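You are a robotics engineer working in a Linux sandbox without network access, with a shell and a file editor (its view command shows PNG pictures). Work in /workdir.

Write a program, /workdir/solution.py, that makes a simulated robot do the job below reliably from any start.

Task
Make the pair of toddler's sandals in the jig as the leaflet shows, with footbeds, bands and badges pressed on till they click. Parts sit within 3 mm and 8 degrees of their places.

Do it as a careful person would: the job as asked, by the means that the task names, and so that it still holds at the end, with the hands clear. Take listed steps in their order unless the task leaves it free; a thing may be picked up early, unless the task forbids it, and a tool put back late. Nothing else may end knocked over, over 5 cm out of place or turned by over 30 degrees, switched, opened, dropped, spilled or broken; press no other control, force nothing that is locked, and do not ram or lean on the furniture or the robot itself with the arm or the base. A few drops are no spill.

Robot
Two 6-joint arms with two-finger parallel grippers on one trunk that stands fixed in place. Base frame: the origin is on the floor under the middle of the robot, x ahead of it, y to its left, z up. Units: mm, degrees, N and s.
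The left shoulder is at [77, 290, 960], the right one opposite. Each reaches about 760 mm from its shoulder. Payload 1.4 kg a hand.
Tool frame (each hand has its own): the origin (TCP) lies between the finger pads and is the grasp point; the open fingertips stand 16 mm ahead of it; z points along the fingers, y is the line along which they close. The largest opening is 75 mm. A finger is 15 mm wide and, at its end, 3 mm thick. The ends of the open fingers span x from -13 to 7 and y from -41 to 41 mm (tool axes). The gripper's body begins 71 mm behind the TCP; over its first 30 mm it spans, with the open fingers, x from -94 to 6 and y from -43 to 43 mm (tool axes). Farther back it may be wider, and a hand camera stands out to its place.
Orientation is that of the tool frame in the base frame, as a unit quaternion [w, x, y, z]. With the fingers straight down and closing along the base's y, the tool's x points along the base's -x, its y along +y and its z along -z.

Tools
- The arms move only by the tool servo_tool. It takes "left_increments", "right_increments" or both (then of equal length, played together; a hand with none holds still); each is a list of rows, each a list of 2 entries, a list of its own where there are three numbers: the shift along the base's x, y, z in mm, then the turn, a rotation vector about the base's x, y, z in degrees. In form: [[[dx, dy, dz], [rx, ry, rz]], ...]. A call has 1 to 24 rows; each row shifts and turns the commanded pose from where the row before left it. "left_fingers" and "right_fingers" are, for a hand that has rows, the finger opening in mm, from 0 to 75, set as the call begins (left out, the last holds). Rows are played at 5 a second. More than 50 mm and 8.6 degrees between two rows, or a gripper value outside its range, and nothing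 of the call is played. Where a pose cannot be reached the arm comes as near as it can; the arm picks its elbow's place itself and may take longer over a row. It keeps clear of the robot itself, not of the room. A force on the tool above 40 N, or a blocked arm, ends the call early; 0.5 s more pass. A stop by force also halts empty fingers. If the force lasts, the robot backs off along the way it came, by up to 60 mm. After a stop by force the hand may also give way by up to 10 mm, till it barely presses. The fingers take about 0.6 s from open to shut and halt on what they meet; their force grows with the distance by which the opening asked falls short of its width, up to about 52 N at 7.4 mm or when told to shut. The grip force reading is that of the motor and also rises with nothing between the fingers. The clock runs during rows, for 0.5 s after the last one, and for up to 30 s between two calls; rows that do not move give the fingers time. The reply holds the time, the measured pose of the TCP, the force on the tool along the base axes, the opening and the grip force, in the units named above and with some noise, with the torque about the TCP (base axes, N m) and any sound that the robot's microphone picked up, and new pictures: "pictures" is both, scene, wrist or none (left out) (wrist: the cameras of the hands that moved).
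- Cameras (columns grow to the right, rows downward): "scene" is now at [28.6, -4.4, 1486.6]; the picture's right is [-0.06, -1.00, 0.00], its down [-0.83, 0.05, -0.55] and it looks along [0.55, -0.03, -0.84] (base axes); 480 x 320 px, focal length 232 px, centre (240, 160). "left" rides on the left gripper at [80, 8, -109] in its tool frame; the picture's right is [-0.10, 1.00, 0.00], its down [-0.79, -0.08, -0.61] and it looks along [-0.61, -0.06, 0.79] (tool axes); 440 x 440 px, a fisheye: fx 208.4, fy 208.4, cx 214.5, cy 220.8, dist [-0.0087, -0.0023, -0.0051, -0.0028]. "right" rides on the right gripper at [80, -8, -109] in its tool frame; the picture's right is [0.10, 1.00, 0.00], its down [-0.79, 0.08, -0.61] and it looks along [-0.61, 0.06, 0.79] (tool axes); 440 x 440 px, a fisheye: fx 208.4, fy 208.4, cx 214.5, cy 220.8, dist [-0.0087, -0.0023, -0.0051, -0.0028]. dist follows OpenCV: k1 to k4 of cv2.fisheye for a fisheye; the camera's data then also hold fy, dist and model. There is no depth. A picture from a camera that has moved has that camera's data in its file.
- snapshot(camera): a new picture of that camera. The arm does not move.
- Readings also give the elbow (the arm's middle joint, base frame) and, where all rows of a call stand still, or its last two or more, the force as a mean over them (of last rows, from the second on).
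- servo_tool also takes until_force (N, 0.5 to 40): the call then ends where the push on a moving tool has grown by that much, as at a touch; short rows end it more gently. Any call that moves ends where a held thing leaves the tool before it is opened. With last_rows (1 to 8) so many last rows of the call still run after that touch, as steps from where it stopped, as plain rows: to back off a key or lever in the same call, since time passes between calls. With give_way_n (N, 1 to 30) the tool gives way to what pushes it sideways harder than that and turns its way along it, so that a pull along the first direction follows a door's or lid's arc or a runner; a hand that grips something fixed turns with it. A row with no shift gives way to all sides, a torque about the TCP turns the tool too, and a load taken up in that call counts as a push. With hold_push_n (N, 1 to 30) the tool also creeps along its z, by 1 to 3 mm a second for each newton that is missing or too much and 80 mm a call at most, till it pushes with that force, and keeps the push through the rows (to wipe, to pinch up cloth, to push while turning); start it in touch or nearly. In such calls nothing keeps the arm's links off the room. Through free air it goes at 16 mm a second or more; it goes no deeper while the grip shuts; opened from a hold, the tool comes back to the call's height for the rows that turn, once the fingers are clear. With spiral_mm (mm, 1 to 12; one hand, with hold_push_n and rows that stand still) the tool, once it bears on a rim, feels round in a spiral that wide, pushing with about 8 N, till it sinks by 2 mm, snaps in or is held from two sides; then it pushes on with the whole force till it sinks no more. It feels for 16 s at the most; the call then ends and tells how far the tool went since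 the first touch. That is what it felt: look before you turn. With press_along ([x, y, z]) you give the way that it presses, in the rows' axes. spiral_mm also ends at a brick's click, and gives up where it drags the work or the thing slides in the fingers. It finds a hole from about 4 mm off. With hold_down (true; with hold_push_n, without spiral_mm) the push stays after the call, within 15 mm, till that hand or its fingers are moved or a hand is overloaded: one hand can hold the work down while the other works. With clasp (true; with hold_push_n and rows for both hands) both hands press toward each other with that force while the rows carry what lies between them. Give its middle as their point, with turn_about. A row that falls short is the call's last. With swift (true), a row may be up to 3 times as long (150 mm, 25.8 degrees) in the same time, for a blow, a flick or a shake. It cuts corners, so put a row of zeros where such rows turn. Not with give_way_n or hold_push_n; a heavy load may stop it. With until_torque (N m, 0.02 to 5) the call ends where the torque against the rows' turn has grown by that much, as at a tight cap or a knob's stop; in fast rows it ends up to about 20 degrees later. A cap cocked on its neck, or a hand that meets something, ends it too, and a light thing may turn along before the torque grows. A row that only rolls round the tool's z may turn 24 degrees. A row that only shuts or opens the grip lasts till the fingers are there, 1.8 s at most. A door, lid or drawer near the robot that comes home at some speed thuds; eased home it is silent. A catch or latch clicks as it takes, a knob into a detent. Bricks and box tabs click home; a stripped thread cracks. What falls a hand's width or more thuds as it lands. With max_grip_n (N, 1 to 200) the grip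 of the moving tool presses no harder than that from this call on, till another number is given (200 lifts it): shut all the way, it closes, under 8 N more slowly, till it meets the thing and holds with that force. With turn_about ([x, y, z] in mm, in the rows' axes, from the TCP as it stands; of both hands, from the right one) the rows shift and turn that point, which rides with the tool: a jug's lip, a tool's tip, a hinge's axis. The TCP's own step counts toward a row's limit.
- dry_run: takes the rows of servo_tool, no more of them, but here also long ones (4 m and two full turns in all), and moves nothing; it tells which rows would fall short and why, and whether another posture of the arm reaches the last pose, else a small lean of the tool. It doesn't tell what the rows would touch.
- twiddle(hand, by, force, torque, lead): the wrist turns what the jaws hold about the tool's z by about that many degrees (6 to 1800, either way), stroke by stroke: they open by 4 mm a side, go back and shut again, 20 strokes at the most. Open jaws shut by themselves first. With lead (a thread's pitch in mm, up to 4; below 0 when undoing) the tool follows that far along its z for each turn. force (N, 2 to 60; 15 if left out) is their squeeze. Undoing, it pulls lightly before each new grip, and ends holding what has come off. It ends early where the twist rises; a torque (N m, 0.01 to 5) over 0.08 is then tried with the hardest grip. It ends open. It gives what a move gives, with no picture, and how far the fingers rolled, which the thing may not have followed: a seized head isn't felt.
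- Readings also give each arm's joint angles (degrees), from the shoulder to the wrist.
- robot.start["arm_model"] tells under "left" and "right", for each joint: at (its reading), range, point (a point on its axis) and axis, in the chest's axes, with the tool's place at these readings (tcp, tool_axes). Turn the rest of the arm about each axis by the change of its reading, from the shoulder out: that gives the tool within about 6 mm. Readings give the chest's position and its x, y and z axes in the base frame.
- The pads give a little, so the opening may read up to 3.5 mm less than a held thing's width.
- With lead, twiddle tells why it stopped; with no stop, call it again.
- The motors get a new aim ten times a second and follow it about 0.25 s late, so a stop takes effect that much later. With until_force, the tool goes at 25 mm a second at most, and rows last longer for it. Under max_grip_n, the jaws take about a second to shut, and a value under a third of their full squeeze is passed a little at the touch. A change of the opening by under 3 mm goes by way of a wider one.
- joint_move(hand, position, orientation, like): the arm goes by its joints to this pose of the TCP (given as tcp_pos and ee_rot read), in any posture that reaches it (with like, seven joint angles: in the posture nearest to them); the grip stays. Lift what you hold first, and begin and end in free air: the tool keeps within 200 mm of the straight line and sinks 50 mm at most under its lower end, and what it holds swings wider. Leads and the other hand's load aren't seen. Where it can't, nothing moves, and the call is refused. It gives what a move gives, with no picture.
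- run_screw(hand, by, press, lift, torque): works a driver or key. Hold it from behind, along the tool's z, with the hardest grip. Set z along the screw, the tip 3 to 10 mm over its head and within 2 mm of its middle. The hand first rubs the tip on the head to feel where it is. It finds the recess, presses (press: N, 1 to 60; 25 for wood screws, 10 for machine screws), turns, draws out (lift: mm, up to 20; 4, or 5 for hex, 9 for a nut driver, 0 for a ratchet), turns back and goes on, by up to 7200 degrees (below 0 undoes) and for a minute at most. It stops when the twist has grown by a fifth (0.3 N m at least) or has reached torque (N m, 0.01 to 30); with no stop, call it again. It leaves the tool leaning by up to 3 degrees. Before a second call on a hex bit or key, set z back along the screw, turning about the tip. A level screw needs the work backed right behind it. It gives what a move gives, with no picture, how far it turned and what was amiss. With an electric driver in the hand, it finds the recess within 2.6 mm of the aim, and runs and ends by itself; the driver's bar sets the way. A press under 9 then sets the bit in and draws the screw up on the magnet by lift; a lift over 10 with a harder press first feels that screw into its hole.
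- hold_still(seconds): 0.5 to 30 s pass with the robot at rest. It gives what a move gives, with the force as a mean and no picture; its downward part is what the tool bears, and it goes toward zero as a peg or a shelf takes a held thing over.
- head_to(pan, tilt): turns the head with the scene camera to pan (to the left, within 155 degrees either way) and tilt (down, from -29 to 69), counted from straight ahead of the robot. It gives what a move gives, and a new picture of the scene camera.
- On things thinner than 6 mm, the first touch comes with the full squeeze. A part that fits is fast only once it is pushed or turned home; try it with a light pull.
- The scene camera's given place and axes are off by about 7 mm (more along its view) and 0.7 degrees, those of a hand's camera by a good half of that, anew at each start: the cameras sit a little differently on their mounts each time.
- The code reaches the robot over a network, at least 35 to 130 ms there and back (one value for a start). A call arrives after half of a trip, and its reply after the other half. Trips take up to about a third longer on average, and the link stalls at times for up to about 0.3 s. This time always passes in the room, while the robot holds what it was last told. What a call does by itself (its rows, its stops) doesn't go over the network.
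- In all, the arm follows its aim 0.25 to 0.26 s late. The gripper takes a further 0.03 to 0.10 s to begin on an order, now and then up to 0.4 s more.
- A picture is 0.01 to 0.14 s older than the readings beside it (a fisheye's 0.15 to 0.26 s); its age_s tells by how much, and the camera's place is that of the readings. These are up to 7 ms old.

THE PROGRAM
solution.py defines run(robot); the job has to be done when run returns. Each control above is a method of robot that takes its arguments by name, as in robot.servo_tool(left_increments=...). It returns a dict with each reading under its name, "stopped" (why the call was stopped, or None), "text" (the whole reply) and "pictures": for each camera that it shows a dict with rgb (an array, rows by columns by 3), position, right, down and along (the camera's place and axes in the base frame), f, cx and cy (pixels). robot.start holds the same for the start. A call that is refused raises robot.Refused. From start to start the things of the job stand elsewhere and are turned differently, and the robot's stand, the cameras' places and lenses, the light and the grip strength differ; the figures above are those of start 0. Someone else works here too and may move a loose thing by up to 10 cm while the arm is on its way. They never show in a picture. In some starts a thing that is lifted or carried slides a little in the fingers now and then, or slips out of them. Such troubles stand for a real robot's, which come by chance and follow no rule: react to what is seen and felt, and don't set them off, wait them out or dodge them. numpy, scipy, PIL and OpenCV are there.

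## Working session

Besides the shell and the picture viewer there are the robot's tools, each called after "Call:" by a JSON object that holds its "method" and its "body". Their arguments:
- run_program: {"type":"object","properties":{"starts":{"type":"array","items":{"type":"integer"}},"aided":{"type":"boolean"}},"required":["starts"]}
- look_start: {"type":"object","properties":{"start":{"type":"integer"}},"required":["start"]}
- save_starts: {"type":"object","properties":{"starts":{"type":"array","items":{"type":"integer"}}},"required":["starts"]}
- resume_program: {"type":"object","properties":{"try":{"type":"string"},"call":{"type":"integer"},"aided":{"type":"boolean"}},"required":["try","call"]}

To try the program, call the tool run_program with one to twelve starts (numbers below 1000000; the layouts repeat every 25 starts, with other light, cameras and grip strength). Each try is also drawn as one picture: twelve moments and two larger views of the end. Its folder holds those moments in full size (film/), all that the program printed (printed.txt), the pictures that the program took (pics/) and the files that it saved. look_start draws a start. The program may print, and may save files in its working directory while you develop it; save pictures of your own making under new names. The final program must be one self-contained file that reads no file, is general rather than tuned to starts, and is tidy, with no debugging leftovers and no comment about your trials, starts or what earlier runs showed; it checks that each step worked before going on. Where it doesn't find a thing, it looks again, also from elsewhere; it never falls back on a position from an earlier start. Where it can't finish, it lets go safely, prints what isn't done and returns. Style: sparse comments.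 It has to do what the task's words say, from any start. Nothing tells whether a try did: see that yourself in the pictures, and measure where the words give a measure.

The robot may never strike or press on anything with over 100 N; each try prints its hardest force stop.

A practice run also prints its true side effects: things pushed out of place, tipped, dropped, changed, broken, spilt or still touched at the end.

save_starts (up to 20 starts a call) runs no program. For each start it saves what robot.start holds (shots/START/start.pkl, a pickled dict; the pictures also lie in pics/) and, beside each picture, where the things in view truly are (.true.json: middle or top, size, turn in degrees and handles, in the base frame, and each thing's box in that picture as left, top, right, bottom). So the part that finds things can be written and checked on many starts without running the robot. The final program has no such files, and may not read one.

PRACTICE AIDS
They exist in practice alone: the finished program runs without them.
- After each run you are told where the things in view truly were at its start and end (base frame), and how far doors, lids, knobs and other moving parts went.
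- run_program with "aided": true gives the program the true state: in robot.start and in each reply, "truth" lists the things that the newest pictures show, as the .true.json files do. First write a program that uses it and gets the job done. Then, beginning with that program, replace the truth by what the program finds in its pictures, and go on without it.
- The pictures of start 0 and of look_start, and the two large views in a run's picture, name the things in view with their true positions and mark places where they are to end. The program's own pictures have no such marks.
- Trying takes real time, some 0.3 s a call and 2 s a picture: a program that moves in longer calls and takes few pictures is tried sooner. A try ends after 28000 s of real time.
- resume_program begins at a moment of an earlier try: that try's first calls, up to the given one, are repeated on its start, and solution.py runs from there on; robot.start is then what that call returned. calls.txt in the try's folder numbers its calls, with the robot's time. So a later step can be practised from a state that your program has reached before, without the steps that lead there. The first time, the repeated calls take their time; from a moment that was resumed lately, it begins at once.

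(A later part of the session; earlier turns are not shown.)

View /workdir/v/a.png

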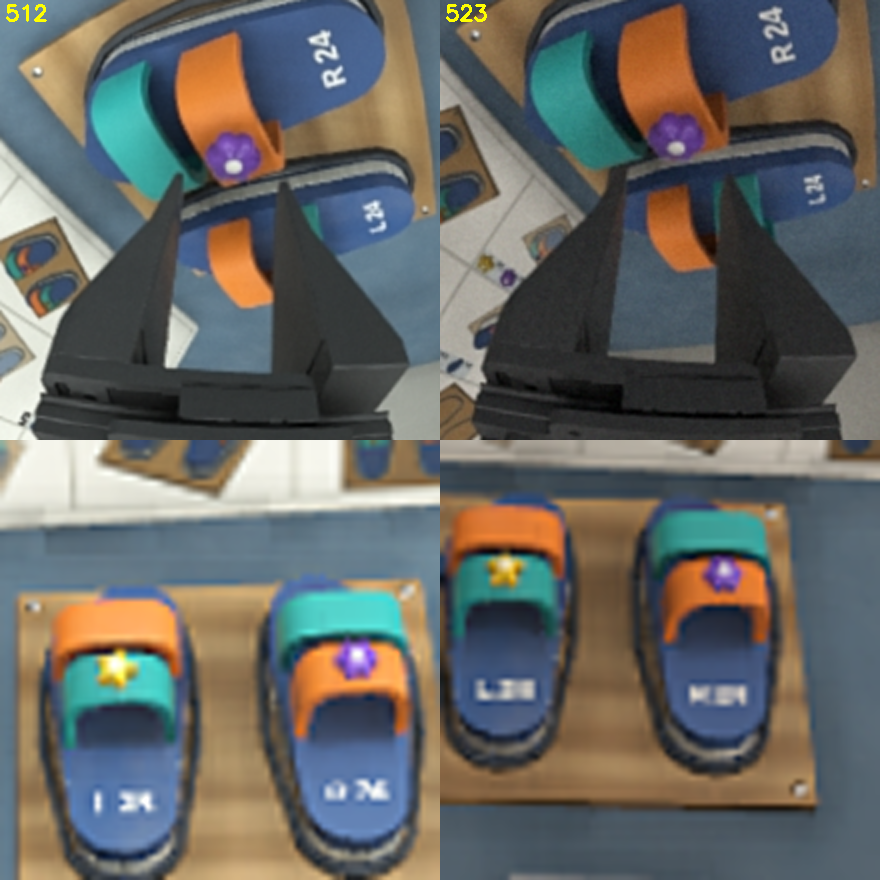

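```bash
cd /workdir && ls src && grep -n "^def \|^class \|    def " solution.py | awk -F: '{printf "%s:%s\n",$1,$2}' | cut -c1-110
```

```text
a_geom.py
b_models.py
c_vision.py
d_arm.py
e_parts.py
f_bench.py
g_plan.py
h_work.py
24:class Trouble(Exception)
30:def pose(shift=(0, 0, 0), turn=(0, 0, 0))
37:def at(x, y, z, yaw=0.0)
41:def from_axes(x, y, z, origin=(0, 0, 0))
48:def inv(T)
55:def put(T, points)
59:def nudge(T, step)
66:def lifted(T, height)
70:def gap(A, B)
76:def size(v)
80:def unit(v)
84:def dot(a, b)
88:def ramp(x, low, high)
92:def wrap(angle, period=360)
96:def heading(T)
100:def tilt_of(T)
104:def dragged(T, handle, centre, gyration, step)
111:def hand_pose(point, yaw, lean, roll=0.0)
123:def chain(q, side)
132:def joints_for(T, side)
148:def joint_axes(frames, side)
152:def weight_torques(q, side)
165:def circle(x, y, radius, count=28)
170:def box(x, y, length, width)
174:def mirrored(outline, side)
178:def outward(outline)
183:def widened(outline, by)
189:def spread(a, b, step)
194:def edge_samples(a, b, face, other_face, role, step)
201:def ring_samples(outline, z, face, role, step)
207:class Prism
210:    def __init__(self, outlines, low, high, frame=EYE)
219:    def samples(self, step, top_only=False)
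233:    def blocks(self, T, eye, rays, limit)
247:class Shape
254:    def __init__(self, colour, prisms, period=360, step=1.5, marks=(), top_only=False, floor=0.0, rests=()
267:    def blocks(self, T, eye, rays, limit=np.inf)
270:    def distance(self, T, points)
274:    def twins(self)
293:def rounded(outline, height, bevel)
297:def foot_shape(colour, height, marks, side)
301:def band_shape(colour, span, height, rise, marks=())
302:    def arch(half, top)
312:def badge_shape(colour, lobes, notch)
320:def rim_shape(side)
324:def gripper_shape(width)
334:def lattice(*spans)
339:def hand_points(width)
378:def sample(image, pixels)
384:class View
387:    def __init__(self, picture, grey)
402:    def like(self, colour)
422:    def stretch(self, angle)
425:    def project(self, points)
431:    def rays(self, pixels)
441:    def on_level(self, pixels, z)
445:    def shows(self, pixels, margin=8)
449:    def blobs(self, colour, ignore=())
463:    def normals(self, points, directions, outward_hint)
469:    def seek_edges(self, pixels, normals, reach, colour, by_shade)
494:def hidden(eye, rays, limit, solids)
501:def visible_edges(view, shape, T, solids)
528:def finger_edges(width)
539:def climb(score, start, moves, steps)
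550:def overlap(a, b)
554:class Silhouette
557:    def __init__(self, view, blob, hand, things=())
569:    def cover(self, shape, T)
572:    def spotted(self, T)
579:    def line(self, mask)
583:def match_blob(view, blob, shape, floor, solids, yaws=None)
589:    def placed(p)
592:    def centre(mask)
595:    def score(p)
609:def meeting(lines)
619:def match_views(looks, shape, tilts, floor, resting)
624:    def placed(T)
629:    def score(T)
634:    def refined(T)
649:def upside_down(views, shape, T)
663:class Belief
666:    def __init__(self)
669:    def add(self, sigma, mean=0.0)
675:    def reset(self, cells, sigma, mean=0.0)
679:    def fade(self, cells, keep, sigma)
686:    def save(self)
689:    def restore(self, saved)
692:    def surprise(self, saved)
696:    def loosen(self, cells, sigma)
701:    def measure(self, function, sigma)
708:    def twists(self, function, cells)
719:class Part
722:    def __init__(self, belief, name, shape, T=None)
728:    def locate(self, T, sigma, holder=None)
732:    def local(self, x=None)
736:    def pose(self, x=None)
739:    def centre(self)
742:    def twists(self)
746:def edge_terms(view, colour, blur, T, edges, reach)
775:class Arm
778:    def __init__(self, robot, belief, name)
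796:    def forget(self)
800:    def read(self, reply)
814:    def listen(self, reply)
820:    def world(self, x)
823:    def tool(self, x=None)
829:    def tips(self, x=None)
833:    def camera(self, x=None)
837:    def bearing(self, point)
840:    def posed(self, q)
845:    def joints(self, T)
851:    def follows(self, P, margin, width)
861:    def reaches(self, T, margin, width=75)
864:    def doubt(self, T)
870:    def command(self, T)
875:    def play(self, rows, width=None, **options)
891:    def shift(self, step, pace=25.0, rest=2, **options)
896:    def step_to(self, T)
903:    def move(self, T, **options)
906:    def settle(self, T, within, point=(0, 0, 0))
918:    def eased(self, T, rise, clear)
928:    def travel(self, T, rise, clear, **options)
950:    def emptied(self)
954:    def feel_down(self, depth, stray=np.inf)
969:    def push(self, force, rows=(STILL,) * 3, **options)
973:    def unload(self)
978:    def snapshot(self)
987:    def solids(self)
992:def track(arm, view, parts, others=(), reaches=(6, 4, 3, 2, 2), fingers=False, guess=None)
1030:class Grasp
1037:    def __init__(self, grip, lean, level=EYE)
1046:class Piece(Part)
1054:    def __init__(self, belief, name, shape, support, seat, entry, grips, pads=((0, 0),), hooks=(), clicks
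1063:    def goal(self)
1066:    def astray(self)
1072:    def standing(self)
1076:    def tipped(self)
1079:    def turning_grasps(self)
1090:    def stack(self)
1094:    def lose(self)
1099:def across(shape, yaw, tips)
1105:def parts_list(belief, jig)
1110:        def add(step, name, *details, **options)
1114:        def waist(tips)
1147:def clearance(points, things, T)
1153:class Bench
1156:    def __init__(self, robot)
1163:    def park(self, arm)
1166:    def go(self, arm, T, **options)
1173:        def rise(P)
1188:    def inside(self, points)
1194:    def in_sight(self, arm, T, point)
1199:    def mishaps(self, arm, T)
1203:    def use(self, arm)
1209:    def find_jig(self)
1220:    def set_jig(self, T, view)
1239:    def viewpoint(self, arm, point, distance, swing, lean, roll=0.0)
1244:    def lock_on(self, arm, view)
1262:    def calibrate(self, arm)
1283:    def known(self)
1286:    def things(self, ignore)
1289:    def rims(self)
1292:    def room(self, T, width, things)
1298:    def space(self, shape, T, things, floor=TABLE)
1300:        def outline(shape, T)
1311:    def look_at(self, point, distance, swings=(0, -25, 25, -50, 50))
1324:    def on_bench(self, point)
1328:    def backdrop(self, colour)
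1332:    def sightings(self, arm, view, shapes, near=None, within=np.inf)
1354:    def survey(self)
1385:    def sight(self, piece, T)
1391:    def resight(self, arm, view, piece)
1398:    def register(self, arm, view, reaches)
1403:    def stray(self, arm, view, shape, near, lines)
1421:    def hunt(self, piece)
1440:        def likeliest(tilts, resting)
1465:    def find(self, piece)
1473:    def tint(self, arm, view, piece)
1481:    def notice(self, arm, view)
1489:    def fitted(self, arm, view, piece)
1493:    def confirm(self, arm, view, piece)
1495:        def fits(least)
1512:    def refit(self, arm, view, piece, sigma)
1537:    def examine(self, piece)
1548:def awkwardness(point)
1553:class Planner(Bench)
1557:    def cost(self, arm, T, width, things, margin=None)
1572:    def cheapest(self, arm, piece, where, G, width, things, margin=None)
1579:    def around(self, piece)
1585:    def holds(self, piece, where, things, choices=None)
1591:    def places(self, piece)
1598:    def spots(self, piece)
1607:    def stations(self, arm, piece)
1616:    def righted(self, arm, piece, grasp, station)
1628:    def plan_turn(self, piece)
1640:    def plan(self, piece)
1646:    def plan_fit(self, piece)
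1668:    def pointing(self, point, things, way=STILL[
1683:    def strokes(self, piece)
1702:    def plan_drag(self, piece)
1715:    def plan_room(self, piece, anyway=False)
1746:class Worker(Planner)
1749:    def clicks(self)
1752:    def approach(self, arm, piece, G, height, width)
1763:    def check_place(self, arm, view, piece)
1772:    def pick(self, piece, arm, grasp)
1777:        def sink(height)
1816:    def check_hold(self, arm)
1823:    def watch(self, arm, reaches=(5, 4, 3, 2, 2))
1832:    def release(self, arm)
1839:    def set_down(self, piece, spots)
1843:            def cheapest()
1865:    def put_aside(self, arm)
1870:    def drag(self, piece, arm, T, way, end)
1883:    def insert(self, piece)
1886:        def watch(*reaches)
1891:        def cheapest()
1898:        def target(height)
1901:        def proud()
1906:        def entered(aim, allowed)
1913:        def peck(spiral)
1949:    def inspect(self, piece)
1959:    def press(self, piece)
1977:    def fasten(self, last)
1994:    def bed(self, piece)
2002:    def secure(self, piece)
2007:    def fetch(self, piece)
2027:    def advance(self, piece)
2043:    def recover(self)
2054:    def persist(self, step, *details)
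2066:    def fit(self, piece)
2070:    def prepare(self)
2076:    def finish(self)
2089:def run(robot)
```

```bash
cd /workdir && sed -n 1746,2099p solution.py
```

```text
class Worker(Planner):
    """Picks the pieces, sets them in their places and presses them home."""

    def clicks(self):
        return sum(arm.clicks for arm in self.arms)

    def approach(self, arm, piece, G, height, width):
        """Bring the hand over a loose piece and look that it is still there."""
        T = piece.pose() @ G
        self.use(arm)
        self.go(arm, lifted(T, height), width=width)
        view = arm.snapshot()
        self.check_place(arm, view, piece)
        self.notice(arm, view)
        if self.cost(arm, piece.pose() @ G, width, self.around(piece), 1) == np.inf:
            raise Trouble(f'the {piece.name} needs another grasp')

    def check_place(self, arm, view, piece):
        before = piece.pose()
        self.confirm(arm, view, piece)
        # Of the poses that look alike, keep the one that the grasp was chosen for.
        piece.base = piece.base @ min(piece.shape.twins(), key=lambda twin: size(gap(before, piece.pose() @ twin)[3:]))
        moved = gap(before, piece.pose())
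        if size(moved[:3]) > 20 or size(moved[3:]) > 20:
            raise Trouble(f'the {piece.name} has been moved')

    def pick(self, piece, arm, grasp):
        twin = self.cheapest(arm, piece, piece.pose(), grasp.T, grasp.opening, self.around(piece))[1]
        G = twin @ grasp.T
        above = put(piece.pose(), piece.shape.corners)[:, 2].max() - put(piece.pose() @ G, TIP_CORNERS)[:, 2].min()

        def sink(height):
            stopped = arm.move(lifted(piece.pose() @ G, height), until_force=14)
            if stopped:
                raise Trouble(f'the fingers did not get down to the {piece.name}: {stopped}')

        self.approach(arm, piece, G, above + HOVER, grasp.opening)
        sink(above + 5)
        if piece.shape.small and piece.ground and grasp.lean < 47:
            # A picture tells little about how far off a small thing is, so the fingertips feel for the bench.
            if arm.feel_down(arm.tips() - piece.ground + 24):
                level = min((piece.ground, TABLE), key=lambda z: abs(arm.tips() - z))
                if abs(arm.tips() - level) > 7:
                    raise Trouble(f'the fingers met something beside the {piece.name}')
                self.belief.measure(lambda x: arm.tips(x) - level, 0.35)
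                if level < piece.ground:
                    arm.shift((0, 0, piece.ground - level + 2), pace=5)
            self.check_place(arm, arm.snapshot(), piece)
        else:
            self.check_place(arm, arm.snapshot(), piece)
            arm.settle(lifted(piece.pose() @ G, above + 4), 1.2)
            sink(0)
        for tries_left in (3, 2, 1, 0):
            arm.settle(piece.pose() @ G, 0.9)
            arm.play([STILL], width=0)
            # The arm may creep on while the fingers close.
            if not tries_left or size(gap(arm.tool(), piece.pose() @ G)[:3]) < (2.4 if piece.shape.small else 3.2):
                break
            arm.play([STILL], width=grasp.opening)
        if not -5 < arm.width - grasp.width < grasp.excess:
            arm.play([STILL], width=grasp.opening)
            piece.lose()
            raise Trouble(f'the fingers missed the {piece.name}')
        # The pads centre the piece and square it up; it keeps its place along them.
        off = gap(pose(PINCH), inv(arm.tool()) @ piece.pose() @ G @ pose(PINCH)) * (1, 0, 1, 0, 1, 0)
        piece.locate(nudge(pose(PINCH), off) @ pose(-PINCH) @ inv(twin @ grasp.squared), IN_HAND, arm)
        arm.held, arm.holding, arm.grasp, arm.gripped = piece, arm.width, grasp, piece.base
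        arm.shift((0, 0, 22))
        self.check_hold(arm)

    def check_hold(self, arm):
        piece = arm.held
        if arm.emptied():
            piece.lose()
            arm.held = None
            raise Trouble(f'the {piece.name} slipped out')

    def watch(self, arm, reaches=(5, 4, 3, 2, 2)):
        """Look at the held piece and at the work under it."""
        self.check_hold(arm)
        view = arm.snapshot()
        if arm.held:
            self.refit(arm, view, arm.held, SLIDE)
        self.register(arm, view, reaches)
        return view

    def release(self, arm):
        piece = arm.held
        piece.locate(piece.pose(), (1.5, 1.5, 1.5, 2, 2, 2))
        arm.held = None
        arm.play([STILL], width=arm.width + 14)
        arm.shift((0, 0, put(piece.pose(), piece.shape.corners)[:, 2].max() + 16 - arm.tips()))

    def set_down(self, piece, spots):
        """Lay the held piece on the first of the spots that is free and within reach."""
        arm = piece.holder
        for spot in spots:
            def cheapest():
                return self.cheapest(arm, piece, spot, inv(piece.local()), min(arm.width + 14, 75), self.things([piece]), 2)

            if cheapest()[0] == np.inf:
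                continue
            where = spot @ cheapest()[1]
            self.go(arm, lifted(where, 25) @ inv(piece.local()))
            self.notice(arm, self.watch(arm))
            if cheapest()[0] == np.inf:
                # The hand cannot make up for how the piece hangs now, so it sets it down as it took it.
                piece.locate(arm.gripped, IN_HAND, arm)
            if self.space(piece.shape, where, self.things([piece])) > 5 and cheapest()[0] < np.inf:
                arm.move(lifted(where, 6) @ inv(piece.local()), until_force=14)
                self.check_hold(arm)
                arm.feel_down(32)
                self.release(arm)
                if arm.grasp.turning or piece.shape.floor:
                    return piece.lose()
                return self.sight(piece, at(*piece.pose()[:2, 3], TABLE, heading(piece.pose())))
        piece.locate(arm.gripped, IN_HAND, arm)
        raise Trouble(f'there is no free spot for the {piece.name}')

    def put_aside(self, arm):
        piece = arm.held
        turned = (self.righted(arm, piece, arm.grasp, station)[1] for station in self.stations(arm, piece))
        self.set_down(piece, turned if arm.grasp.turning else self.spots(piece))

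    def drag(self, piece, arm, T, way, end):
        G = inv(piece.pose()) @ T
        self.approach(arm, piece, G, 34, 0)
        arm.move(lifted(piece.pose() @ G, 14), until_force=14)
        self.check_place(arm, arm.snapshot(), piece)
        arm.settle(lifted(piece.pose() @ G, 12), 1.6)
        # With the arm stretched out, friction swamps the force reading, so the fingers sink by a set way.
        arm.move(lifted(piece.pose() @ G, -2), pace=4)
        arm.shift(way - (0, 0, 1), pace=5, until_force=22)
        arm.shift((0, 0, 35))
        piece.lose()
        piece.last_seen = put(end, piece.shape.middle)

    def insert(self, piece):
        arm, clicks = piece.holder, self.clicks()

        def watch(*reaches):
            self.watch(arm, *reaches)
            if piece.share < 0.45:
                raise Trouble(f'the {piece.name} sits badly in the fingers')

        def cheapest():
            cost, twin = self.cheapest(arm, piece, piece.goal(), inv(piece.local()), min(arm.width + 14, 75),
                                       self.things(piece.stack()), 1)
            if cost == np.inf:
                raise Trouble(f'the {piece.name} cannot be put in as it is held')
            return twin

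        def target(height):
            return lifted(piece.goal() @ twin, height) @ inv(piece.local())

        def proud():
            """How far its highest corner stands above where it belongs."""
            corners = piece.shape.corners
            return (put(piece.pose(), corners) - put(piece.goal() @ twin, corners))[:, 2].max()

        def entered(aim, allowed):
            self.check_hold(arm)
            if not (piece.clicks or piece.shape.small):
                watch()
            off = gap(piece.goal(), piece.pose())[:2] - aim[:2]
            return self.clicks() > clicks or size(off) < 3.5 and proud() < np.clip(allowed, piece.entry - 4.5, piece.entry - 2.2)

        def peck(spiral):
            # A picture tells least along its line of sight, so that is where the piece is tried.
            ahead = unit((piece.centre() - arm.camera()[:3, 3]) * (1, 1, 0))
            for k, offset in enumerate(PECKS):
                arm.unload()
                arm.settle(pose(ahead * offset) @ target(piece.entry + 3), 0.7, point=piece.local()[:3, 3])
                arm.feel_down(proud() + 18, stray=2.5)
                if entered(ahead * offset, 2.8 + k):
                    return True
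            if spiral:
                arm.settle(target(piece.entry + 2), 1.0, point=piece.local()[:3, 3])
                arm.push(9, [STILL], spiral_mm=4)
                return entered(STILL, np.inf)

        twin = cheapest()
        self.go(arm, target(piece.entry + HOVER))
        watch((9, 6, 4, 3, 2, 2))
        for spiral in (False, False, True):
            twin = cheapest()
            arm.move(target(piece.entry + 6), until_force=14)
            watch()
            shown = piece.support.share or 0
            if peck(spiral):
                for twist in (0, 2.5, -2.5)[:1 if piece.shape.small else 3]:
                    if piece.clicks and self.clicks() <= clicks:
                        arm.push(16, [np.array([0, 0, 0, 0, 0, twist * k / 3]) for k in (1, 1, 1, -1, -1, -1)])
                return self.release(arm)
            arm.unload()
            arm.shift((0, 0, piece.entry + 8))
            watch()
            if shown > 0.6 and (piece.support.share or 0) < 0.3:
                # It sticks in its support and has lifted that along.
                arm.feel_down(piece.entry + 26)
                return self.release(arm)
        raise Trouble(f'the {piece.name} does not go in')

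    def inspect(self, piece):
        """How far the piece's corners are seen to be from their places."""
        for part in piece.stack()[1:-1]:
            self.belief.loosen(part.cells, (0.4, 0.4, 0.1, 0, 0, 0.25))
        view = self.watch(self.busy)
        piece.locate(piece.goal(), SEATED)
        piece.ground = None
        self.refit(self.busy, view, piece, (2, 2, 2, 3, 3, 3 * bool(piece.shape.period)))
        return piece.astray() + (0 if piece.share > 0.5 else np.inf)

    def press(self, piece):
        """Push a piece home with the shut fingertips."""
        clicks, things = self.clicks(), self.things(piece.stack())
        ways = sorted((self.pointing(put(piece.pose(), pad), things) for pad in piece.pads), key=lambda way: way[0])
        for arm, G in [(arm, inv(piece.pose()) @ T) for cost, arm, T in ways if cost < ways[0][0] + 2.5]:
            self.use(arm)
            self.go(arm, lifted(piece.pose() @ G, 20), width=0)
            self.watch(arm)
            arm.settle(lifted(piece.pose() @ G, 5), 1.0)
            arm.feel_down(28)
            for options in ({'force': 16}, {'force': 24}) if piece.clicks else ({'force': 6, 'spiral_mm': 2},):
                if self.clicks() == clicks:
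                    arm.push(**options)
            arm.shift((0, 0, 40), width=0)
            arm.play([STILL], width=60)
            if self.clicks() > clicks or not piece.clicks:
                return

    def fasten(self, last):
        """Press the piece, and others if a catch came undone, till each that should have clicked has."""
        pieces = [p for p in self.pieces[::-1] if p.clicks and (p.done or p is last)]
        lodged = self.inspect(last).mean() < last.entry - 2.5
        for piece in sorted(pieces, key=lambda p: p.side != last.side):
            if self.clicks() < len(pieces) and (lodged if piece is last else any(arm.popped for arm in self.arms)):
                self.press(piece)
                self.inspect(last)
        if self.clicks() < len(pieces):
            return False
        self.arms[0].clicks -= self.clicks() - len(pieces)
        for arm in self.arms:
            arm.popped = False
        if last.astray().max() > 2.5 or last.share < 0.5:
            last.locate(last.goal(), SEATED)
        return True

    def bed(self, piece):
        """See that a piece without a catch lies home."""
        off = self.inspect(piece).max()
        if 3 < off < 15 and not piece.shape.small:
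            self.press(piece)
            off = self.inspect(piece).max()
        return off < 3

    def secure(self, piece):
        piece.done = self.fasten(piece) if piece.clicks else self.bed(piece)
        piece.support.covered = piece.done and piece.shape.colour == 'blue'
        return piece.done

    def fetch(self, piece):
        """Take the piece up, or make it easier to take."""
        for self.margin in (5, 2.5, 1.2):
            plan = self.plan(piece)
            if self.margin == 5 and (not plan or len(self.failures) % 3 == 2):
                self.examine(piece)
                plan = self.plan(piece)
            plan = (piece, *plan) if plan else self.plan_room(piece)
            if plan:
                break
            stroke = self.plan_drag(piece)
            if stroke:
                return self.drag(piece, *stroke)
        plan = plan or self.plan_room(piece, anyway=True)
        if not plan:
            raise Trouble(f'the {piece.name} is out of reach')
        piece, arm, grasp, spot = plan
        self.pick(piece, arm, grasp)
        return spot is None or self.set_down(piece, [spot])

    def advance(self, piece):
        """Take the next step that brings the piece nearer to its place."""
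        for arm in self.arms:
            # A badge falls over on the bench, so it is tried several times before it is laid down for a new grasp.
            if arm.held and not (arm.held is piece and piece.shape.floor and arm.grasp.final and len(self.failures) % 6):
                self.put_aside(arm)
        if piece.base is None:
            self.find(piece)
            if piece.astray().max() < 5 and self.secure(piece):
                return
        if piece.holder or self.fetch(piece):
            self.insert(piece)
            if not self.secure(piece):
                piece.lose()
                raise Trouble(f'the {piece.name} is not home')

    def recover(self):
        """Get the hands off the work."""
        for arm in self.arms:
            try:
                self.check_hold(arm)
                if arm.tips() < TABLE + 80:
                    arm.unload()
                    arm.shift((0, 0, 30))
            except Trouble as trouble:
                print(trouble)

    def persist(self, step, *details):
        """Take a step till it returns something true, getting clear after each trouble."""
        for _ in range(ATTEMPTS):
            try:
                if step(*details):
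                    return
            except (Trouble, ValueError, StopIteration, cv2.error) as trouble:
                print(trouble)
                self.failures += [(arm, arm.tool()) for arm in self.arms if arm is self.busy]
                self.recover()
        raise Trouble('that step keeps failing')

    def fit(self, piece):
        self.persist(lambda: self.advance(piece) or piece.done)
        self.failures.clear()

    def prepare(self):
        steps = [functools.partial(self.park, arm) for arm in self.arms] + [self.find_jig]
        steps += [functools.partial(step, arm) for step in (self.park, self.calibrate) for arm in self.arms[::-1]]
        for step in steps + [self.survey]:
            self.persist(lambda: step() or True)

    def finish(self):
        """Let go of whatever is still held and take both hands away."""
        self.recover()
        for arm in sorted(self.arms, key=lambda arm: arm is not self.busy):
            for step in (lambda: arm.held and self.put_aside(arm),
                         lambda: arm.held and arm.feel_down(arm.tips() - TABLE + 20),
                         lambda: arm.held and self.release(arm), lambda: self.park(arm)):
                try:
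                    step()
                except Exception as trouble:
                    print(trouble)


def run(robot):
    worker = Worker(robot)
    try:
        worker.prepare()
        for piece in worker.pieces:
            worker.fit(piece)
    except Exception as trouble:
        print(trouble)
    worker.finish()
    left = [piece.name for piece in worker.pieces if not piece.done]
    print('Not fitted: ' + (', '.join(left) or 'everything') if left or not worker.pieces else 'Both sandals are made.')
```

```bash
cd /workdir && cat crops.py; python3 - <<'E'
import cv2,numpy as np
ims=[]
for n in (403,407,411,413,418):
    im=cv2.imread(f'runs/076_start523/pics/{n}_left.png')[130:270,140:280]
    im=cv2.resize(im,None,fx=3.2,fy=3.2,interpolation=cv2.INTER_CUBIC)
    cv2.putText(im,str(n),(5,20),0,0.7,(0,255,255),2)
    ims.append(im)
ims.append(np.zeros_like(ims[0]))
cv2.imwrite('v/b.png',np.vstack([np.hstack(ims[:3]),np.hstack(ims[3:])]))
E
```

```text
import cv2,numpy as np,sys,glob
run,cols,half=sys.argv[1].replace('_','_start'),int(sys.argv[2]),int(sys.argv[3]);ims=[]
for k in sys.argv[4:]:
    im=cv2.imread(glob.glob(f'runs/{run}/pics/{int(k):03d}_*.png')[0])[::-1,::-1][max(255-half,0):255+half,225-half:225+half]
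    im=cv2.resize(im,(320,320),interpolation=cv2.INTER_CUBIC);cv2.putText(im,k,(5,20),0,.7,(0,255,255),2);ims.append(im)
while len(ims)%cols:ims.append(ims[0]*0)
cv2.imwrite('v/a.png',np.vstack([np.hstack(ims[i:i+cols]) for i in range(0,len(ims),cols)]))
```

View /workdir/v/b.png

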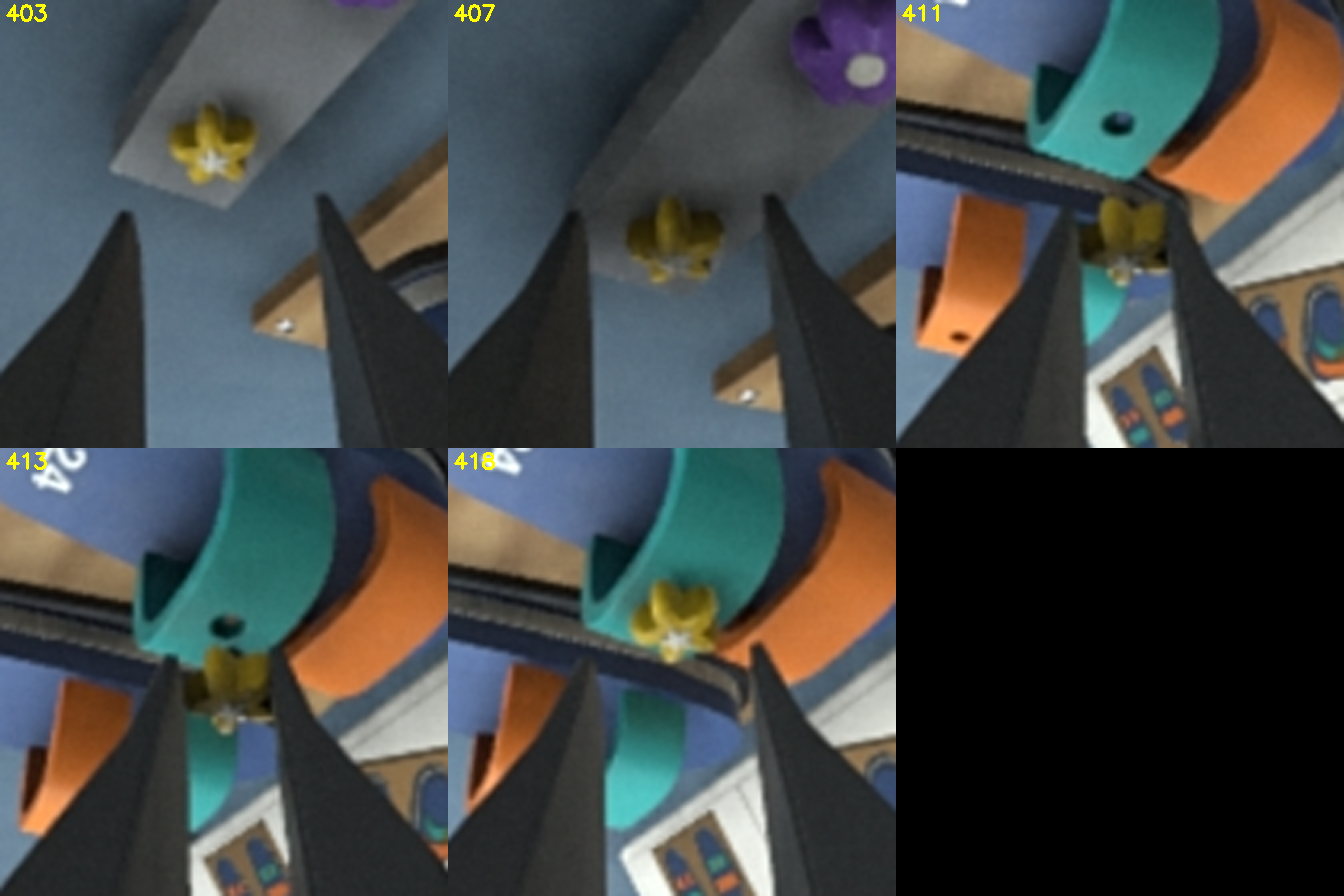

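```bash
cd /workdir && sed -n 1,23p solution.py; sed -n 205,377p solution.py; sed -n 985,1146p solution.py
```

```text
"""Assemble a pair of toddler's sandals in the jig.

The world frame is fixed to the jig. One Kalman filter holds the errors of both
arms and the poses of all parts; it is fed with model edges found in the hand
cameras' pictures. Lengths are in mm, angles in degrees, poses are 4x4 matrices.
"""
import collections
import copy
import functools
import itertools

import cv2
import numpy as np
from scipy import ndimage
from scipy.optimize import linear_sum_assignment
from scipy.spatial import ConvexHull
from scipy.spatial.transform import Rotation

TABLE = 740.0
EYE = np.eye(4)
UP = np.array([0.0, 0.0, 1.0])




class Prism:
    """Counter-clockwise outlines (holes clockwise) drawn out from low to high along a frame's z."""

    def __init__(self, outlines, low, high, frame=EYE):
        self.outlines, self.frame = [np.array(o, float) for o in outlines], frame
        flat = np.vstack(self.outlines)
        self.low, self.high = np.r_[flat.min(axis=0), low], np.r_[flat.max(axis=0), high]
        self.corners = put(frame, [(*p, z) for p in flat for z in (low, high)])
        self.scale = min(4, 1200 / np.ptp(flat, axis=0).max())
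        self.grid = np.zeros(np.int32((self.high - self.low)[1::-1] * self.scale + 2), np.uint8)
        cv2.fillPoly(self.grid, [np.int32((o - self.low[:2]) * self.scale * 16) for o in self.outlines], 1, shift=4)

    def samples(self, step, top_only=False):
        rows = []
        for outline in self.outlines:
            rows += ring_samples(outline, self.high[2], UP, CREASE if top_only else CONTOUR, step)
            if not top_only:
                rows += ring_samples(outline, self.low[2], -UP, CONTOUR, step)
                normals = np.c_[outward(outline), np.zeros(len(outline))]
                rows += [edge_samples(np.r_[p, self.low[2]], np.r_[p, self.high[2]], a, b, CONTOUR, step)
                         for p, a, b in zip(outline, np.roll(normals, 1, axis=0), normals)]
        rows = np.vstack(rows)
        rows[:, :12] = (rows[:, :12].reshape(-1, 4, 3) @ self.frame[:3, :3].T).reshape(-1, 12)
        rows[:, :3] += self.frame[:3, 3]
        return rows

    def blocks(self, T, eye, rays, limit):
        """Which of the stretches eye + rays * (0..limit) pass through the prism of a thing at T."""
        M = inv(T @ self.frame)
        start, rays = put(M, eye), rays @ M[:3, :3].T + 1e-9
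        a, b = (self.low - start) / rays, (self.high - start) / rays
        enter = np.maximum(np.minimum(a, b).max(axis=1), 0)
        leave = np.minimum(np.maximum(a, b).min(axis=1), limit)
        hit = enter < leave
        t = np.linspace(enter[hit], leave[hit], 20)[..., None]
        cell = np.int32((start[:2] + t * rays[hit, :2] - self.low[:2]) * self.scale + 0.5)
        hit[hit] = self.grid[cell[..., 1], cell[..., 0]].any(axis=0)
        return hit


class Shape:
    """A solid made of prisms. Its origin is at its bottom, and its x points to the toes once assembled.

    It looks the same after a turn by period. floor is how high its holder keeps it over the bench,
    and rests are the tilts at which it can come to lie when it falls.
    """

    def __init__(self, colour, prisms, period=360, step=1.5, marks=(), top_only=False, floor=0.0, rests=()):
        self.colour, self.prisms, self.period, self.floor, self.rests = colour, prisms, period, floor, rests
        self.corners = np.vstack([p.corners for p in prisms])
        low, high = self.corners.min(axis=0), self.corners.max(axis=0)
        self.middle, self.height = (low + high) / 2, high[2]
        self.radius = size(self.corners - self.middle).max()
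        self.small = self.radius < 30
        self.planes = np.unique(ConvexHull(self.corners).equations.round(3), axis=0)
        rows = [p.samples(step, top_only) for p in prisms]
        for mark in marks:
            rows += ring_samples(mark[::-1], self.height, UP, MARK, 1.5)
        self.samples = np.vstack(rows)

    def blocks(self, T, eye, rays, limit=np.inf):
        return np.any([p.blocks(T, eye, rays, limit) for p in self.prisms], axis=0)

    def distance(self, T, points):
        """Roughly how far the nearest of the points is from the hull."""
        return (put(inv(T), points) @ self.planes[:, :3].T + self.planes[:, 3]).max(axis=1).min()

    def twins(self):
        """The turns that leave the shape as it is."""
        return [at(0, 0, 0, yaw) for yaw in range(0, 360, self.period or 15)]


PLATE_HEIGHT, RIM_HEIGHT, SOLE_HEIGHT, BED_HEIGHT, POCKET, TAB = 12.0, 5.7, 18.0, 14.0, 7.0, 11.0
SEAT_X, SEAT_Y = 7.3, 62.1
MODULE_X, SQUEAKER_X, CUSHION_X, LOW_X, HIGH_X = 29.8, -16.1, -62.0, 27.9, -16.1
FOOT = cv2.convexHull(np.float32(np.vstack(
    [circle(-65, 0, 28.05, 48), circle(27.9, 0.2, 38.8, 60), circle(54.6, -10.85, 25.15, 44)])))[:, 0].astype(float)
RIM = np.array([(-93.9, 0), (-91.3, -11.8), (-84.5, -21.3), (-74.8, -27.2), (-9, -39.95), (40.6, -39.85),
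                (63.9, -35.1), (73.3, -29.2), (78.8, -21), (80.8, -11.5), (79.2, -1.3), (66.4, 18.2), (57.4, 27.6),
                (46.4, 35.4), (40.2, 37.9), (28.4, 40.1), (-8.6, 40.1), (-74.8, 27.1), (-84.5, 21.2), (-91.3, 11.7)])
POCKETS = [box(MODULE_X, 0, 23.5, 31.4), circle(SQUEAKER_X, 0, 8.65), circle(CUSHION_X, 0, 13.7)]
SLOTS = [box(x, side * y, 21, 4.8) for x, y in ((LOW_X, 30.95), (HIGH_X, 26.5)) for side in (1, -1)]
ACROSS = from_axes((0, 1, 0), (0, 0, 1), (1, 0, 0))
LENGTHWISE = from_axes((0, 0, 1), (1, 0, 0), (0, 1, 0))


def rounded(outline, height, bevel):
    return [Prism([outline], bevel, height - bevel), Prism([widened(outline, -bevel)], 0, height)]


def foot_shape(colour, height, marks, side):
    return Shape(colour, [Prism([mirrored(FOOT, side)], 0, height)], step=3, marks=marks, top_only=True)


def band_shape(colour, span, height, rise, marks=()):
    def arch(half, top):
        a = np.linspace(0, 1, 12) ** 1.6 * np.pi / 2
        a = np.r_[a / 2, np.pi / 2 - a[-2::-1] / 2][::2]
        quarter = np.c_[half * np.abs(np.cos(a)) ** 0.615, height - rise + (rise - height + top) * np.sin(a) ** 0.615]
        return np.vstack([(half, TAB), quarter, (quarter * (-1, 1))[-2::-1], (-half, TAB)])
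    profile = np.vstack([arch(span / 2, height), arch(span / 2 - 6, height - 5.3)[::-1]])
    tabs = [Prism([box(0, side * (span / 2 - 3.5), 20, 4)], 0, TAB) for side in (1, -1)]
    return Shape(colour, [Prism([profile], -14, 14, ACROSS)] + tabs, period=180, marks=marks, rests=(90, 180))


def badge_shape(colour, lobes, notch):
    a = np.arange(6 * lobes) * np.pi / 3 / lobes
    reach = notch + (11 - notch) * np.abs(np.cos(a * lobes / 2)) ** (lobes < 6 and 1.5 or 0.8)
    outline = np.c_[np.sin(a), -np.cos(a)] * reach[:, None]
    layers = [Prism([outline * scale], low, high) for scale, low, high in ((0.85, 6, 8.5), (1, 8.5, 12.5), (0.8, 12.5, 15))]
    return Shape(colour, layers + [Prism([circle(0, 0, 3.5, 12)], 0, 6)], 360 // lobes, 1, floor=11, rests=(44, 180))


def rim_shape(side):
    return Shape('rim', [Prism([mirrored(widened(RIM, 6.25), side), mirrored(RIM, side)[::-1]], 0, RIM_HEIGHT)], step=3)


def gripper_shape(width):
    back = np.array([(0, 17), (2.5, 16), (7, -2), (9.5, -20), (19, -38), (27, -48), (27, -60), (0, -60)])[::-1]
    blade = [(17, -6.5), (0, -20.5), (-27, -45), (-60, -80), (-60, 7), (17, 7)][::-1]
    prisms = [Prism([box(-40, 0, 108, 130)], -200, -48)]
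    for side in (1, -1):
        prisms.append(Prism([mirrored((back + (width / 2, 0))[:, ::-1], side)[::-1, ::-1]], 2, 7.5, ACROSS))
        prisms.append(Prism([blade], side * (width / 2 + 1.5) - 1, side * (width / 2 + 1.5) + 1, LENGTHWISE))
    return prisms


def lattice(*spans):
    return np.array(list(itertools.product(*(np.linspace(*span) for span in spans))))


@functools.cache
def hand_points(width):
    """Points on the fingers, the gripper's body, the wrist and the camera, in the tool's frame."""
    rows = ((16.5, -9, 3), (8, -14, 5), (-2, -23, 7), (-14, -34, 9), (-26, -46, 13), (-38, -60, 19), (-50, -85, 27))
    finger = np.array([(x, width / 2 + y, z) for z, far, thick in rows for x, y in
                       [(x, 0) for x in np.linspace(far, 7, 5)] + [(7, thick), (0, thick), (far, 3)]])
    return np.vstack([finger, finger * (1, -1, 1), lattice((-94, 6, 6), (-45, 45, 5), (-100, -65, 2)),
                      lattice((-80, -8, 3), (-38, 38, 3), (-200, -130, 3)), lattice((66, 96, 3), (-24, 24, 4), (-124, -96, 3)),
                      lattice((20, 50, 3), (-8, 8, 2), (-125, -110, 2))])


PLATE = Shape('wood', [Prism([box(0, 0, 216.7, 239.9)], 0.6, PLATE_HEIGHT - 0.6)], period=180, step=4)
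NEXT_JOB = Shape('grey', [Prism([[(-190, -512), (-190, -900), (330, -900), (330, -680), (88, -524)]], 0, 30)], step=50)
BEYOND = Prism([[(-243, 512), (900, 512), (900, 1500), (-1200, 1500), (-1200, -1200), (-243, -1200)]], -1, 0)
HOLDER = Shape('grey', [Prism([box(0, 0, 31, 102)], 0, 16.5)])
LEAFLET = Shape('white', [Prism([[(0, -97), (265, 38), (265, 45), (0, 97)]], -210, 210, LENGTHWISE)], step=50)
MODULE = Shape('green', [Prism([box(0, 0, 21.6, 29.6)], 0.3, 15.7)], period=180, step=1, rests=(90,))
SQUEAKER = Shape('yellow', rounded(circle(0, 0, 7.75), 16, 1.2), period=0, step=1, rests=(90,))
CUSHION = Shape('red', rounded(circle(0, 0, 12.7, 36), 16, 1.6), period=0, step=1, rests=(90,))

PINCH = np.array([-2.5, 0, 11.5])
TIP = 16.5
TIP_CORNERS = np.array([(-6, 0, 16.5), (4.5, 0, 16.5), (6.8, 0, 15.4)])
# The outline of a finger as its camera sees it, from the pad's far edge round the tip to its back.
FINGER = np.array([(-43.9, 1.98, -27), (-19.7, 0.37, 0), (-5.85, 0.41, 16.43), (4.38, 0.4, 16.27),
                   (6.55, 2.33, 15.31), (4.4, 6.74, -2), (7.34, 9.17, -20), (5.78, 18.71, -38)])
MOUNT = {1: from_axes((-0.0974, 0.9952, 0.0002), (-0.7871, -0.0769, -0.6121), (-0.6091, -0.0598, 0.7908),
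                      (80.11, 7.82, -108.79)),
         -1: from_axes((0.097, 0.9953, 0.0001), (-0.7871, 0.0768, -0.612), (-0.6092, 0.0593, 0.7908),
                       (80.07, -7.85, -110.04))}


# ---------------------------------------------------------------- pictures

# hue, its half width, least and greatest saturation
COLOURS = {'teal': (150, 13, 0.13, 1), 'green': (106, 22, 0.07, 1), 'blue': (197, 12.5, 0.1, 1),
           'purple': (238, 24, 0.09, 1), 'red': (-36, 16, 0.14, 1), 'orange': (-8, 10, 0.25, 1),
           'yellow': (23, 11, 0.15, 1), 'wood': (3, 14, 0.09, 0.42), 'table': (178, 22, 0.03, 0.22)}


        return view

    def solids(self):
        T = self.tool()
        return [(prism, T) for prism in gripper_shape(self.width)]


def track(arm, view, parts, others=(), reaches=(6, 4, 3, 2, 2), fingers=False, guess=None):
    """Fit the parts' edges to the view, update the belief and note the share found of each part."""
    belief = arm.belief
    prior, P = belief.x.copy(), belief.P
    if guess is not None:
        belief.x = guess
    camera = belief.twists(arm.camera, np.r_[arm.cells, arm.mount])
    items = [(part.shape.colour, 1.5 if part.shape.small else 0.25, part.pose, part.twists() - camera) for part in parts]
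    if fingers:
        items.append(('dark', 0.2, arm.tool, belief.twists(arm.tool, arm.cells) - camera))
    gripper = gripper_shape(arm.width)
    for k, reach in enumerate(reaches):
        view.T = arm.camera()
        if k % 2 == 0:
            solids = {p: (p.shape, p.pose()) for p in (*parts, *others) if p.shape is not PLATE}
            hand = [(prism, arm.tool()) for prism in gripper]
            edges = [visible_edges(view, part.shape, part.pose(), hand + [s for p, s in solids.items() if p is not part])
                     for part in parts] + [finger_edges(arm.width)] * fingers
        H, b, shares = np.zeros_like(P), np.zeros_like(prior), []
        for (colour, blur, where, J), found in zip(items, edges):
            info, pull, share = edge_terms(view, colour, blur, where(), found, reach)
            H += J.T @ info @ J
            b += J.T @ pull
            shares.append(share)
        after = np.linalg.solve(np.eye(len(P)) + P @ H, P)
        belief.x = prior + after @ (b + H @ (belief.x - prior))
    belief.P = (after + after.T) / 2
    view.T = arm.camera()
    for part, share, found in zip(parts, shares, edges):
        part.share, part.extent = share, found[-1].sum()


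# ---------------------------------------------------------------- the parts list

LEANS = (12, 20, 4, 28, -5, 34, 40, 45, -14, 49, -24, 55, -33, 61, 67)
Grip = collections.namedtuple('Grip', 'x y yaw width tips final skew leans', defaults=[True, 0, LEANS])


class Grasp:
    """A grip with the fingers at one lean.

    T is the tool's pose in the piece's frame, and squared is that once the pads have turned a skewed piece.
    The grip on a piece that has tipped over is given in a level frame.
    """

    def __init__(self, grip, lean, level=EYE):
        self.width, self.final, self.lean, self.turning = grip.width, grip.final, lean, level is not EYE
        T = hand_pose((grip.x, grip.y, 0), grip.yaw, lean) @ pose(-PINCH)
        self.squared = level @ lifted(T, grip.tips - put(T, TIP_CORNERS)[:, 2].min())
        self.T = at(grip.x, grip.y, 0, grip.skew) @ at(-grip.x, -grip.y, 0) @ self.squared
        self.opening, self.excess = min(grip.width + 18 + abs(grip.skew), 75), 3 + abs(grip.skew) / 2
        self.cost = abs(lean - 14) / 30 + max(-lean, 0) / 12 + abs(grip.skew) / 5


class Piece(Part):
    """A part of the sandals: where it belongs on its support, and how it is handled.

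    entry is how far above its seat it first meets the support. A grip that is not final only
    serves to move it about the bench. pads are points on its top to press on. hooks are rounds
    (x, y, radius) whose edge a fingertip can draw it by; those of no radius are pockets.
    """

    def __init__(self, belief, name, shape, support, seat, entry, grips, pads=((0, 0),), hooks=(), clicks=False):
        super().__init__(belief, name, shape)
        self.support, self.seat, self.entry, self.clicks = support, seat, entry, clicks
        self.grasps = [Grasp(grip, lean) for lean in LEANS for grip in grips if lean in grip.leans]
        self.pads, self.hooks = [(x, y, shape.height) for x, y in pads], hooks
        self.side = 1 if name.startswith('left') else -1
        self.last_seen = self.ground = None
        self.covered = False

    def goal(self):
        return self.support.pose() @ self.seat

    def astray(self):
        """How far each corner is from its place."""
        T, goal, corners = self.pose(), self.goal(), self.shape.corners
        turn = heading(T) - heading(goal)
        return size(put(T, corners) - put(goal @ at(0, 0, 0, turn - wrap(turn, self.shape.period or 0.01)), corners))

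    def standing(self):
        """Whether it stands on the bench as it was delivered."""
        return self.ground is not None and tilt_of(self.pose()) < 6 and abs(self.pose()[2, 3] - TABLE - self.shape.floor) < 2

    def tipped(self):
        return tilt_of(self.pose()) > 40

    def turning_grasps(self):
        """Grasps whose jaws close along a line that the tipped piece can be righted about."""
        T, small = self.pose(), self.shape.small
        corners = put(T, self.shape.corners)
        low, height = corners[:, 2].min(), np.ptp(corners[:, 2])
        lines = [np.cross(UP, T[:3, 2])] if tilt_of(T) < 150 else [T[:3, 1], T[:3, 0]][:1 + small]
        for (x, y, _), turn, tips, lean in itertools.product(
                lines, (-90, 90), (max(height / 2 - 7, 2), height - 8)[:1 + small], range(-38, 53, 6)):
            level = at(*self.centre()[:2], low, np.degrees(np.arctan2(y, x)) + turn)
            yield Grasp(Grip(0, 0, 0, np.ptp(corners @ level[:3, 1]), tips, False), lean, inv(T) @ level)

    def stack(self):
        """The piece and all that it will rest on."""
        return [self] + (self.support.stack() if isinstance(self.support, Piece) else [self.support])

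    def lose(self):
        self.last_seen = self.centre()
        self.base = self.holder = None


def across(shape, yaw, tips):
    """The grip on a small shape where it is widest."""
    x, y, _ = put(at(0, 0, 0, -yaw), shape.corners).T
    return Grip(*put(at(0, 0, 0, yaw), (x[np.abs(y) > y.max() - 0.05].mean(), 0, 0))[:2], yaw, np.ptp(y), tips)


def parts_list(belief, jig):
    """The pieces in the leaflet's order."""
    steps = [[] for _ in range(6)]
    for side, word, low, high, badge in ((1, 'left', 'orange', 'teal', ('star', 'yellow', 5, 6.5)),
                                         (-1, 'right', 'teal', 'orange', ('flower', 'purple', 6, 8.3))):
        def add(step, name, *details, **options):
            steps[step].append(Piece(belief, f'{word} {name}', *details, **options))
            return steps[step][-1]

        def waist(tips):
            return [Grip(-30, 0, yaw, 64.5, tips) for yaw in (0, 180)]

        pads = [(6, 0), (52, -20 * side), (-83, 0)]
        sole = add(0, 'sole', foot_shape('white', SOLE_HEIGHT, POCKETS, side), jig,
                   at(SEAT_X, side * SEAT_Y, PLATE_HEIGHT), RIM_HEIGHT, waist(8.5), pads, [(MODULE_X, 0, 0), (CUSHION_X, 0, 0)])
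        for name, shape, x, yaws in (('light module', MODULE, MODULE_X, (0, 90)), ('squeaker', SQUEAKER, SQUEAKER_X, (0,)),
                                     ('heel cushion', CUSHION, CUSHION_X, (0,))):
            add(1, name, shape, sole, at(x, 0, SOLE_HEIGHT - POCKET), POCKET,
                [across(shape, yaw, POCKET + 1) for yaw in yaws], hooks=[(0, 0, size(shape.corners[:, :2]).max())])
        bed = add(2, 'footbed', foot_shape('blue', BED_HEIGHT, SLOTS, side), sole, at(0, 0, SOLE_HEIGHT), 9,
                  waist(3), pads, [(-65, 0, 28), (-15, 0, 34), (28, 0, 39), (55, -11 * side, 25)], clicks=True)
        for step, name, shape, x, span, tips in (
                (3, 'low band', band_shape(low, 69, 46, 29.4), LOW_X, 69, 16),
                (4, 'high band', band_shape(high, 60, 58, 37.7, [circle(0, 0, 4, 16)]), HIGH_X, 60, 23)):
            band = add(step, name, shape, bed, at(x, 0, BED_HEIGHT - TAB), TAB,
                       [Grip(0, 0, 0, span, tips), Grip(0, 0, 0, span, tips + 10, False, leans=[61]),
                        Grip(0, 8 - span / 2, 90, 28, shape.height - 22, False)]
                       + [Grip(0, -6, 90, 28, shape.height - 15, False, skew) for skew in (0, -24, 24)], clicks=True)
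        shape = badge_shape(*badge[1:])
        add(5, f'{badge[0]} badge', shape, band, at(0, 0, band.shape.height - 6), 6,
            [across(shape, yaw + shape.period / 4 * (badge[2] % 2), 7.5) for yaw in range(0, 360, np.gcd(shape.period, 180))],
            clicks=True)
    return [piece for step in steps for piece in step]


# ---------------------------------------------------------------- the bench

WALL = 540.0
BADGE_SPACING = 61.0
Sighting = collections.namedtuple('Sighting', 'score shape T weight')
```

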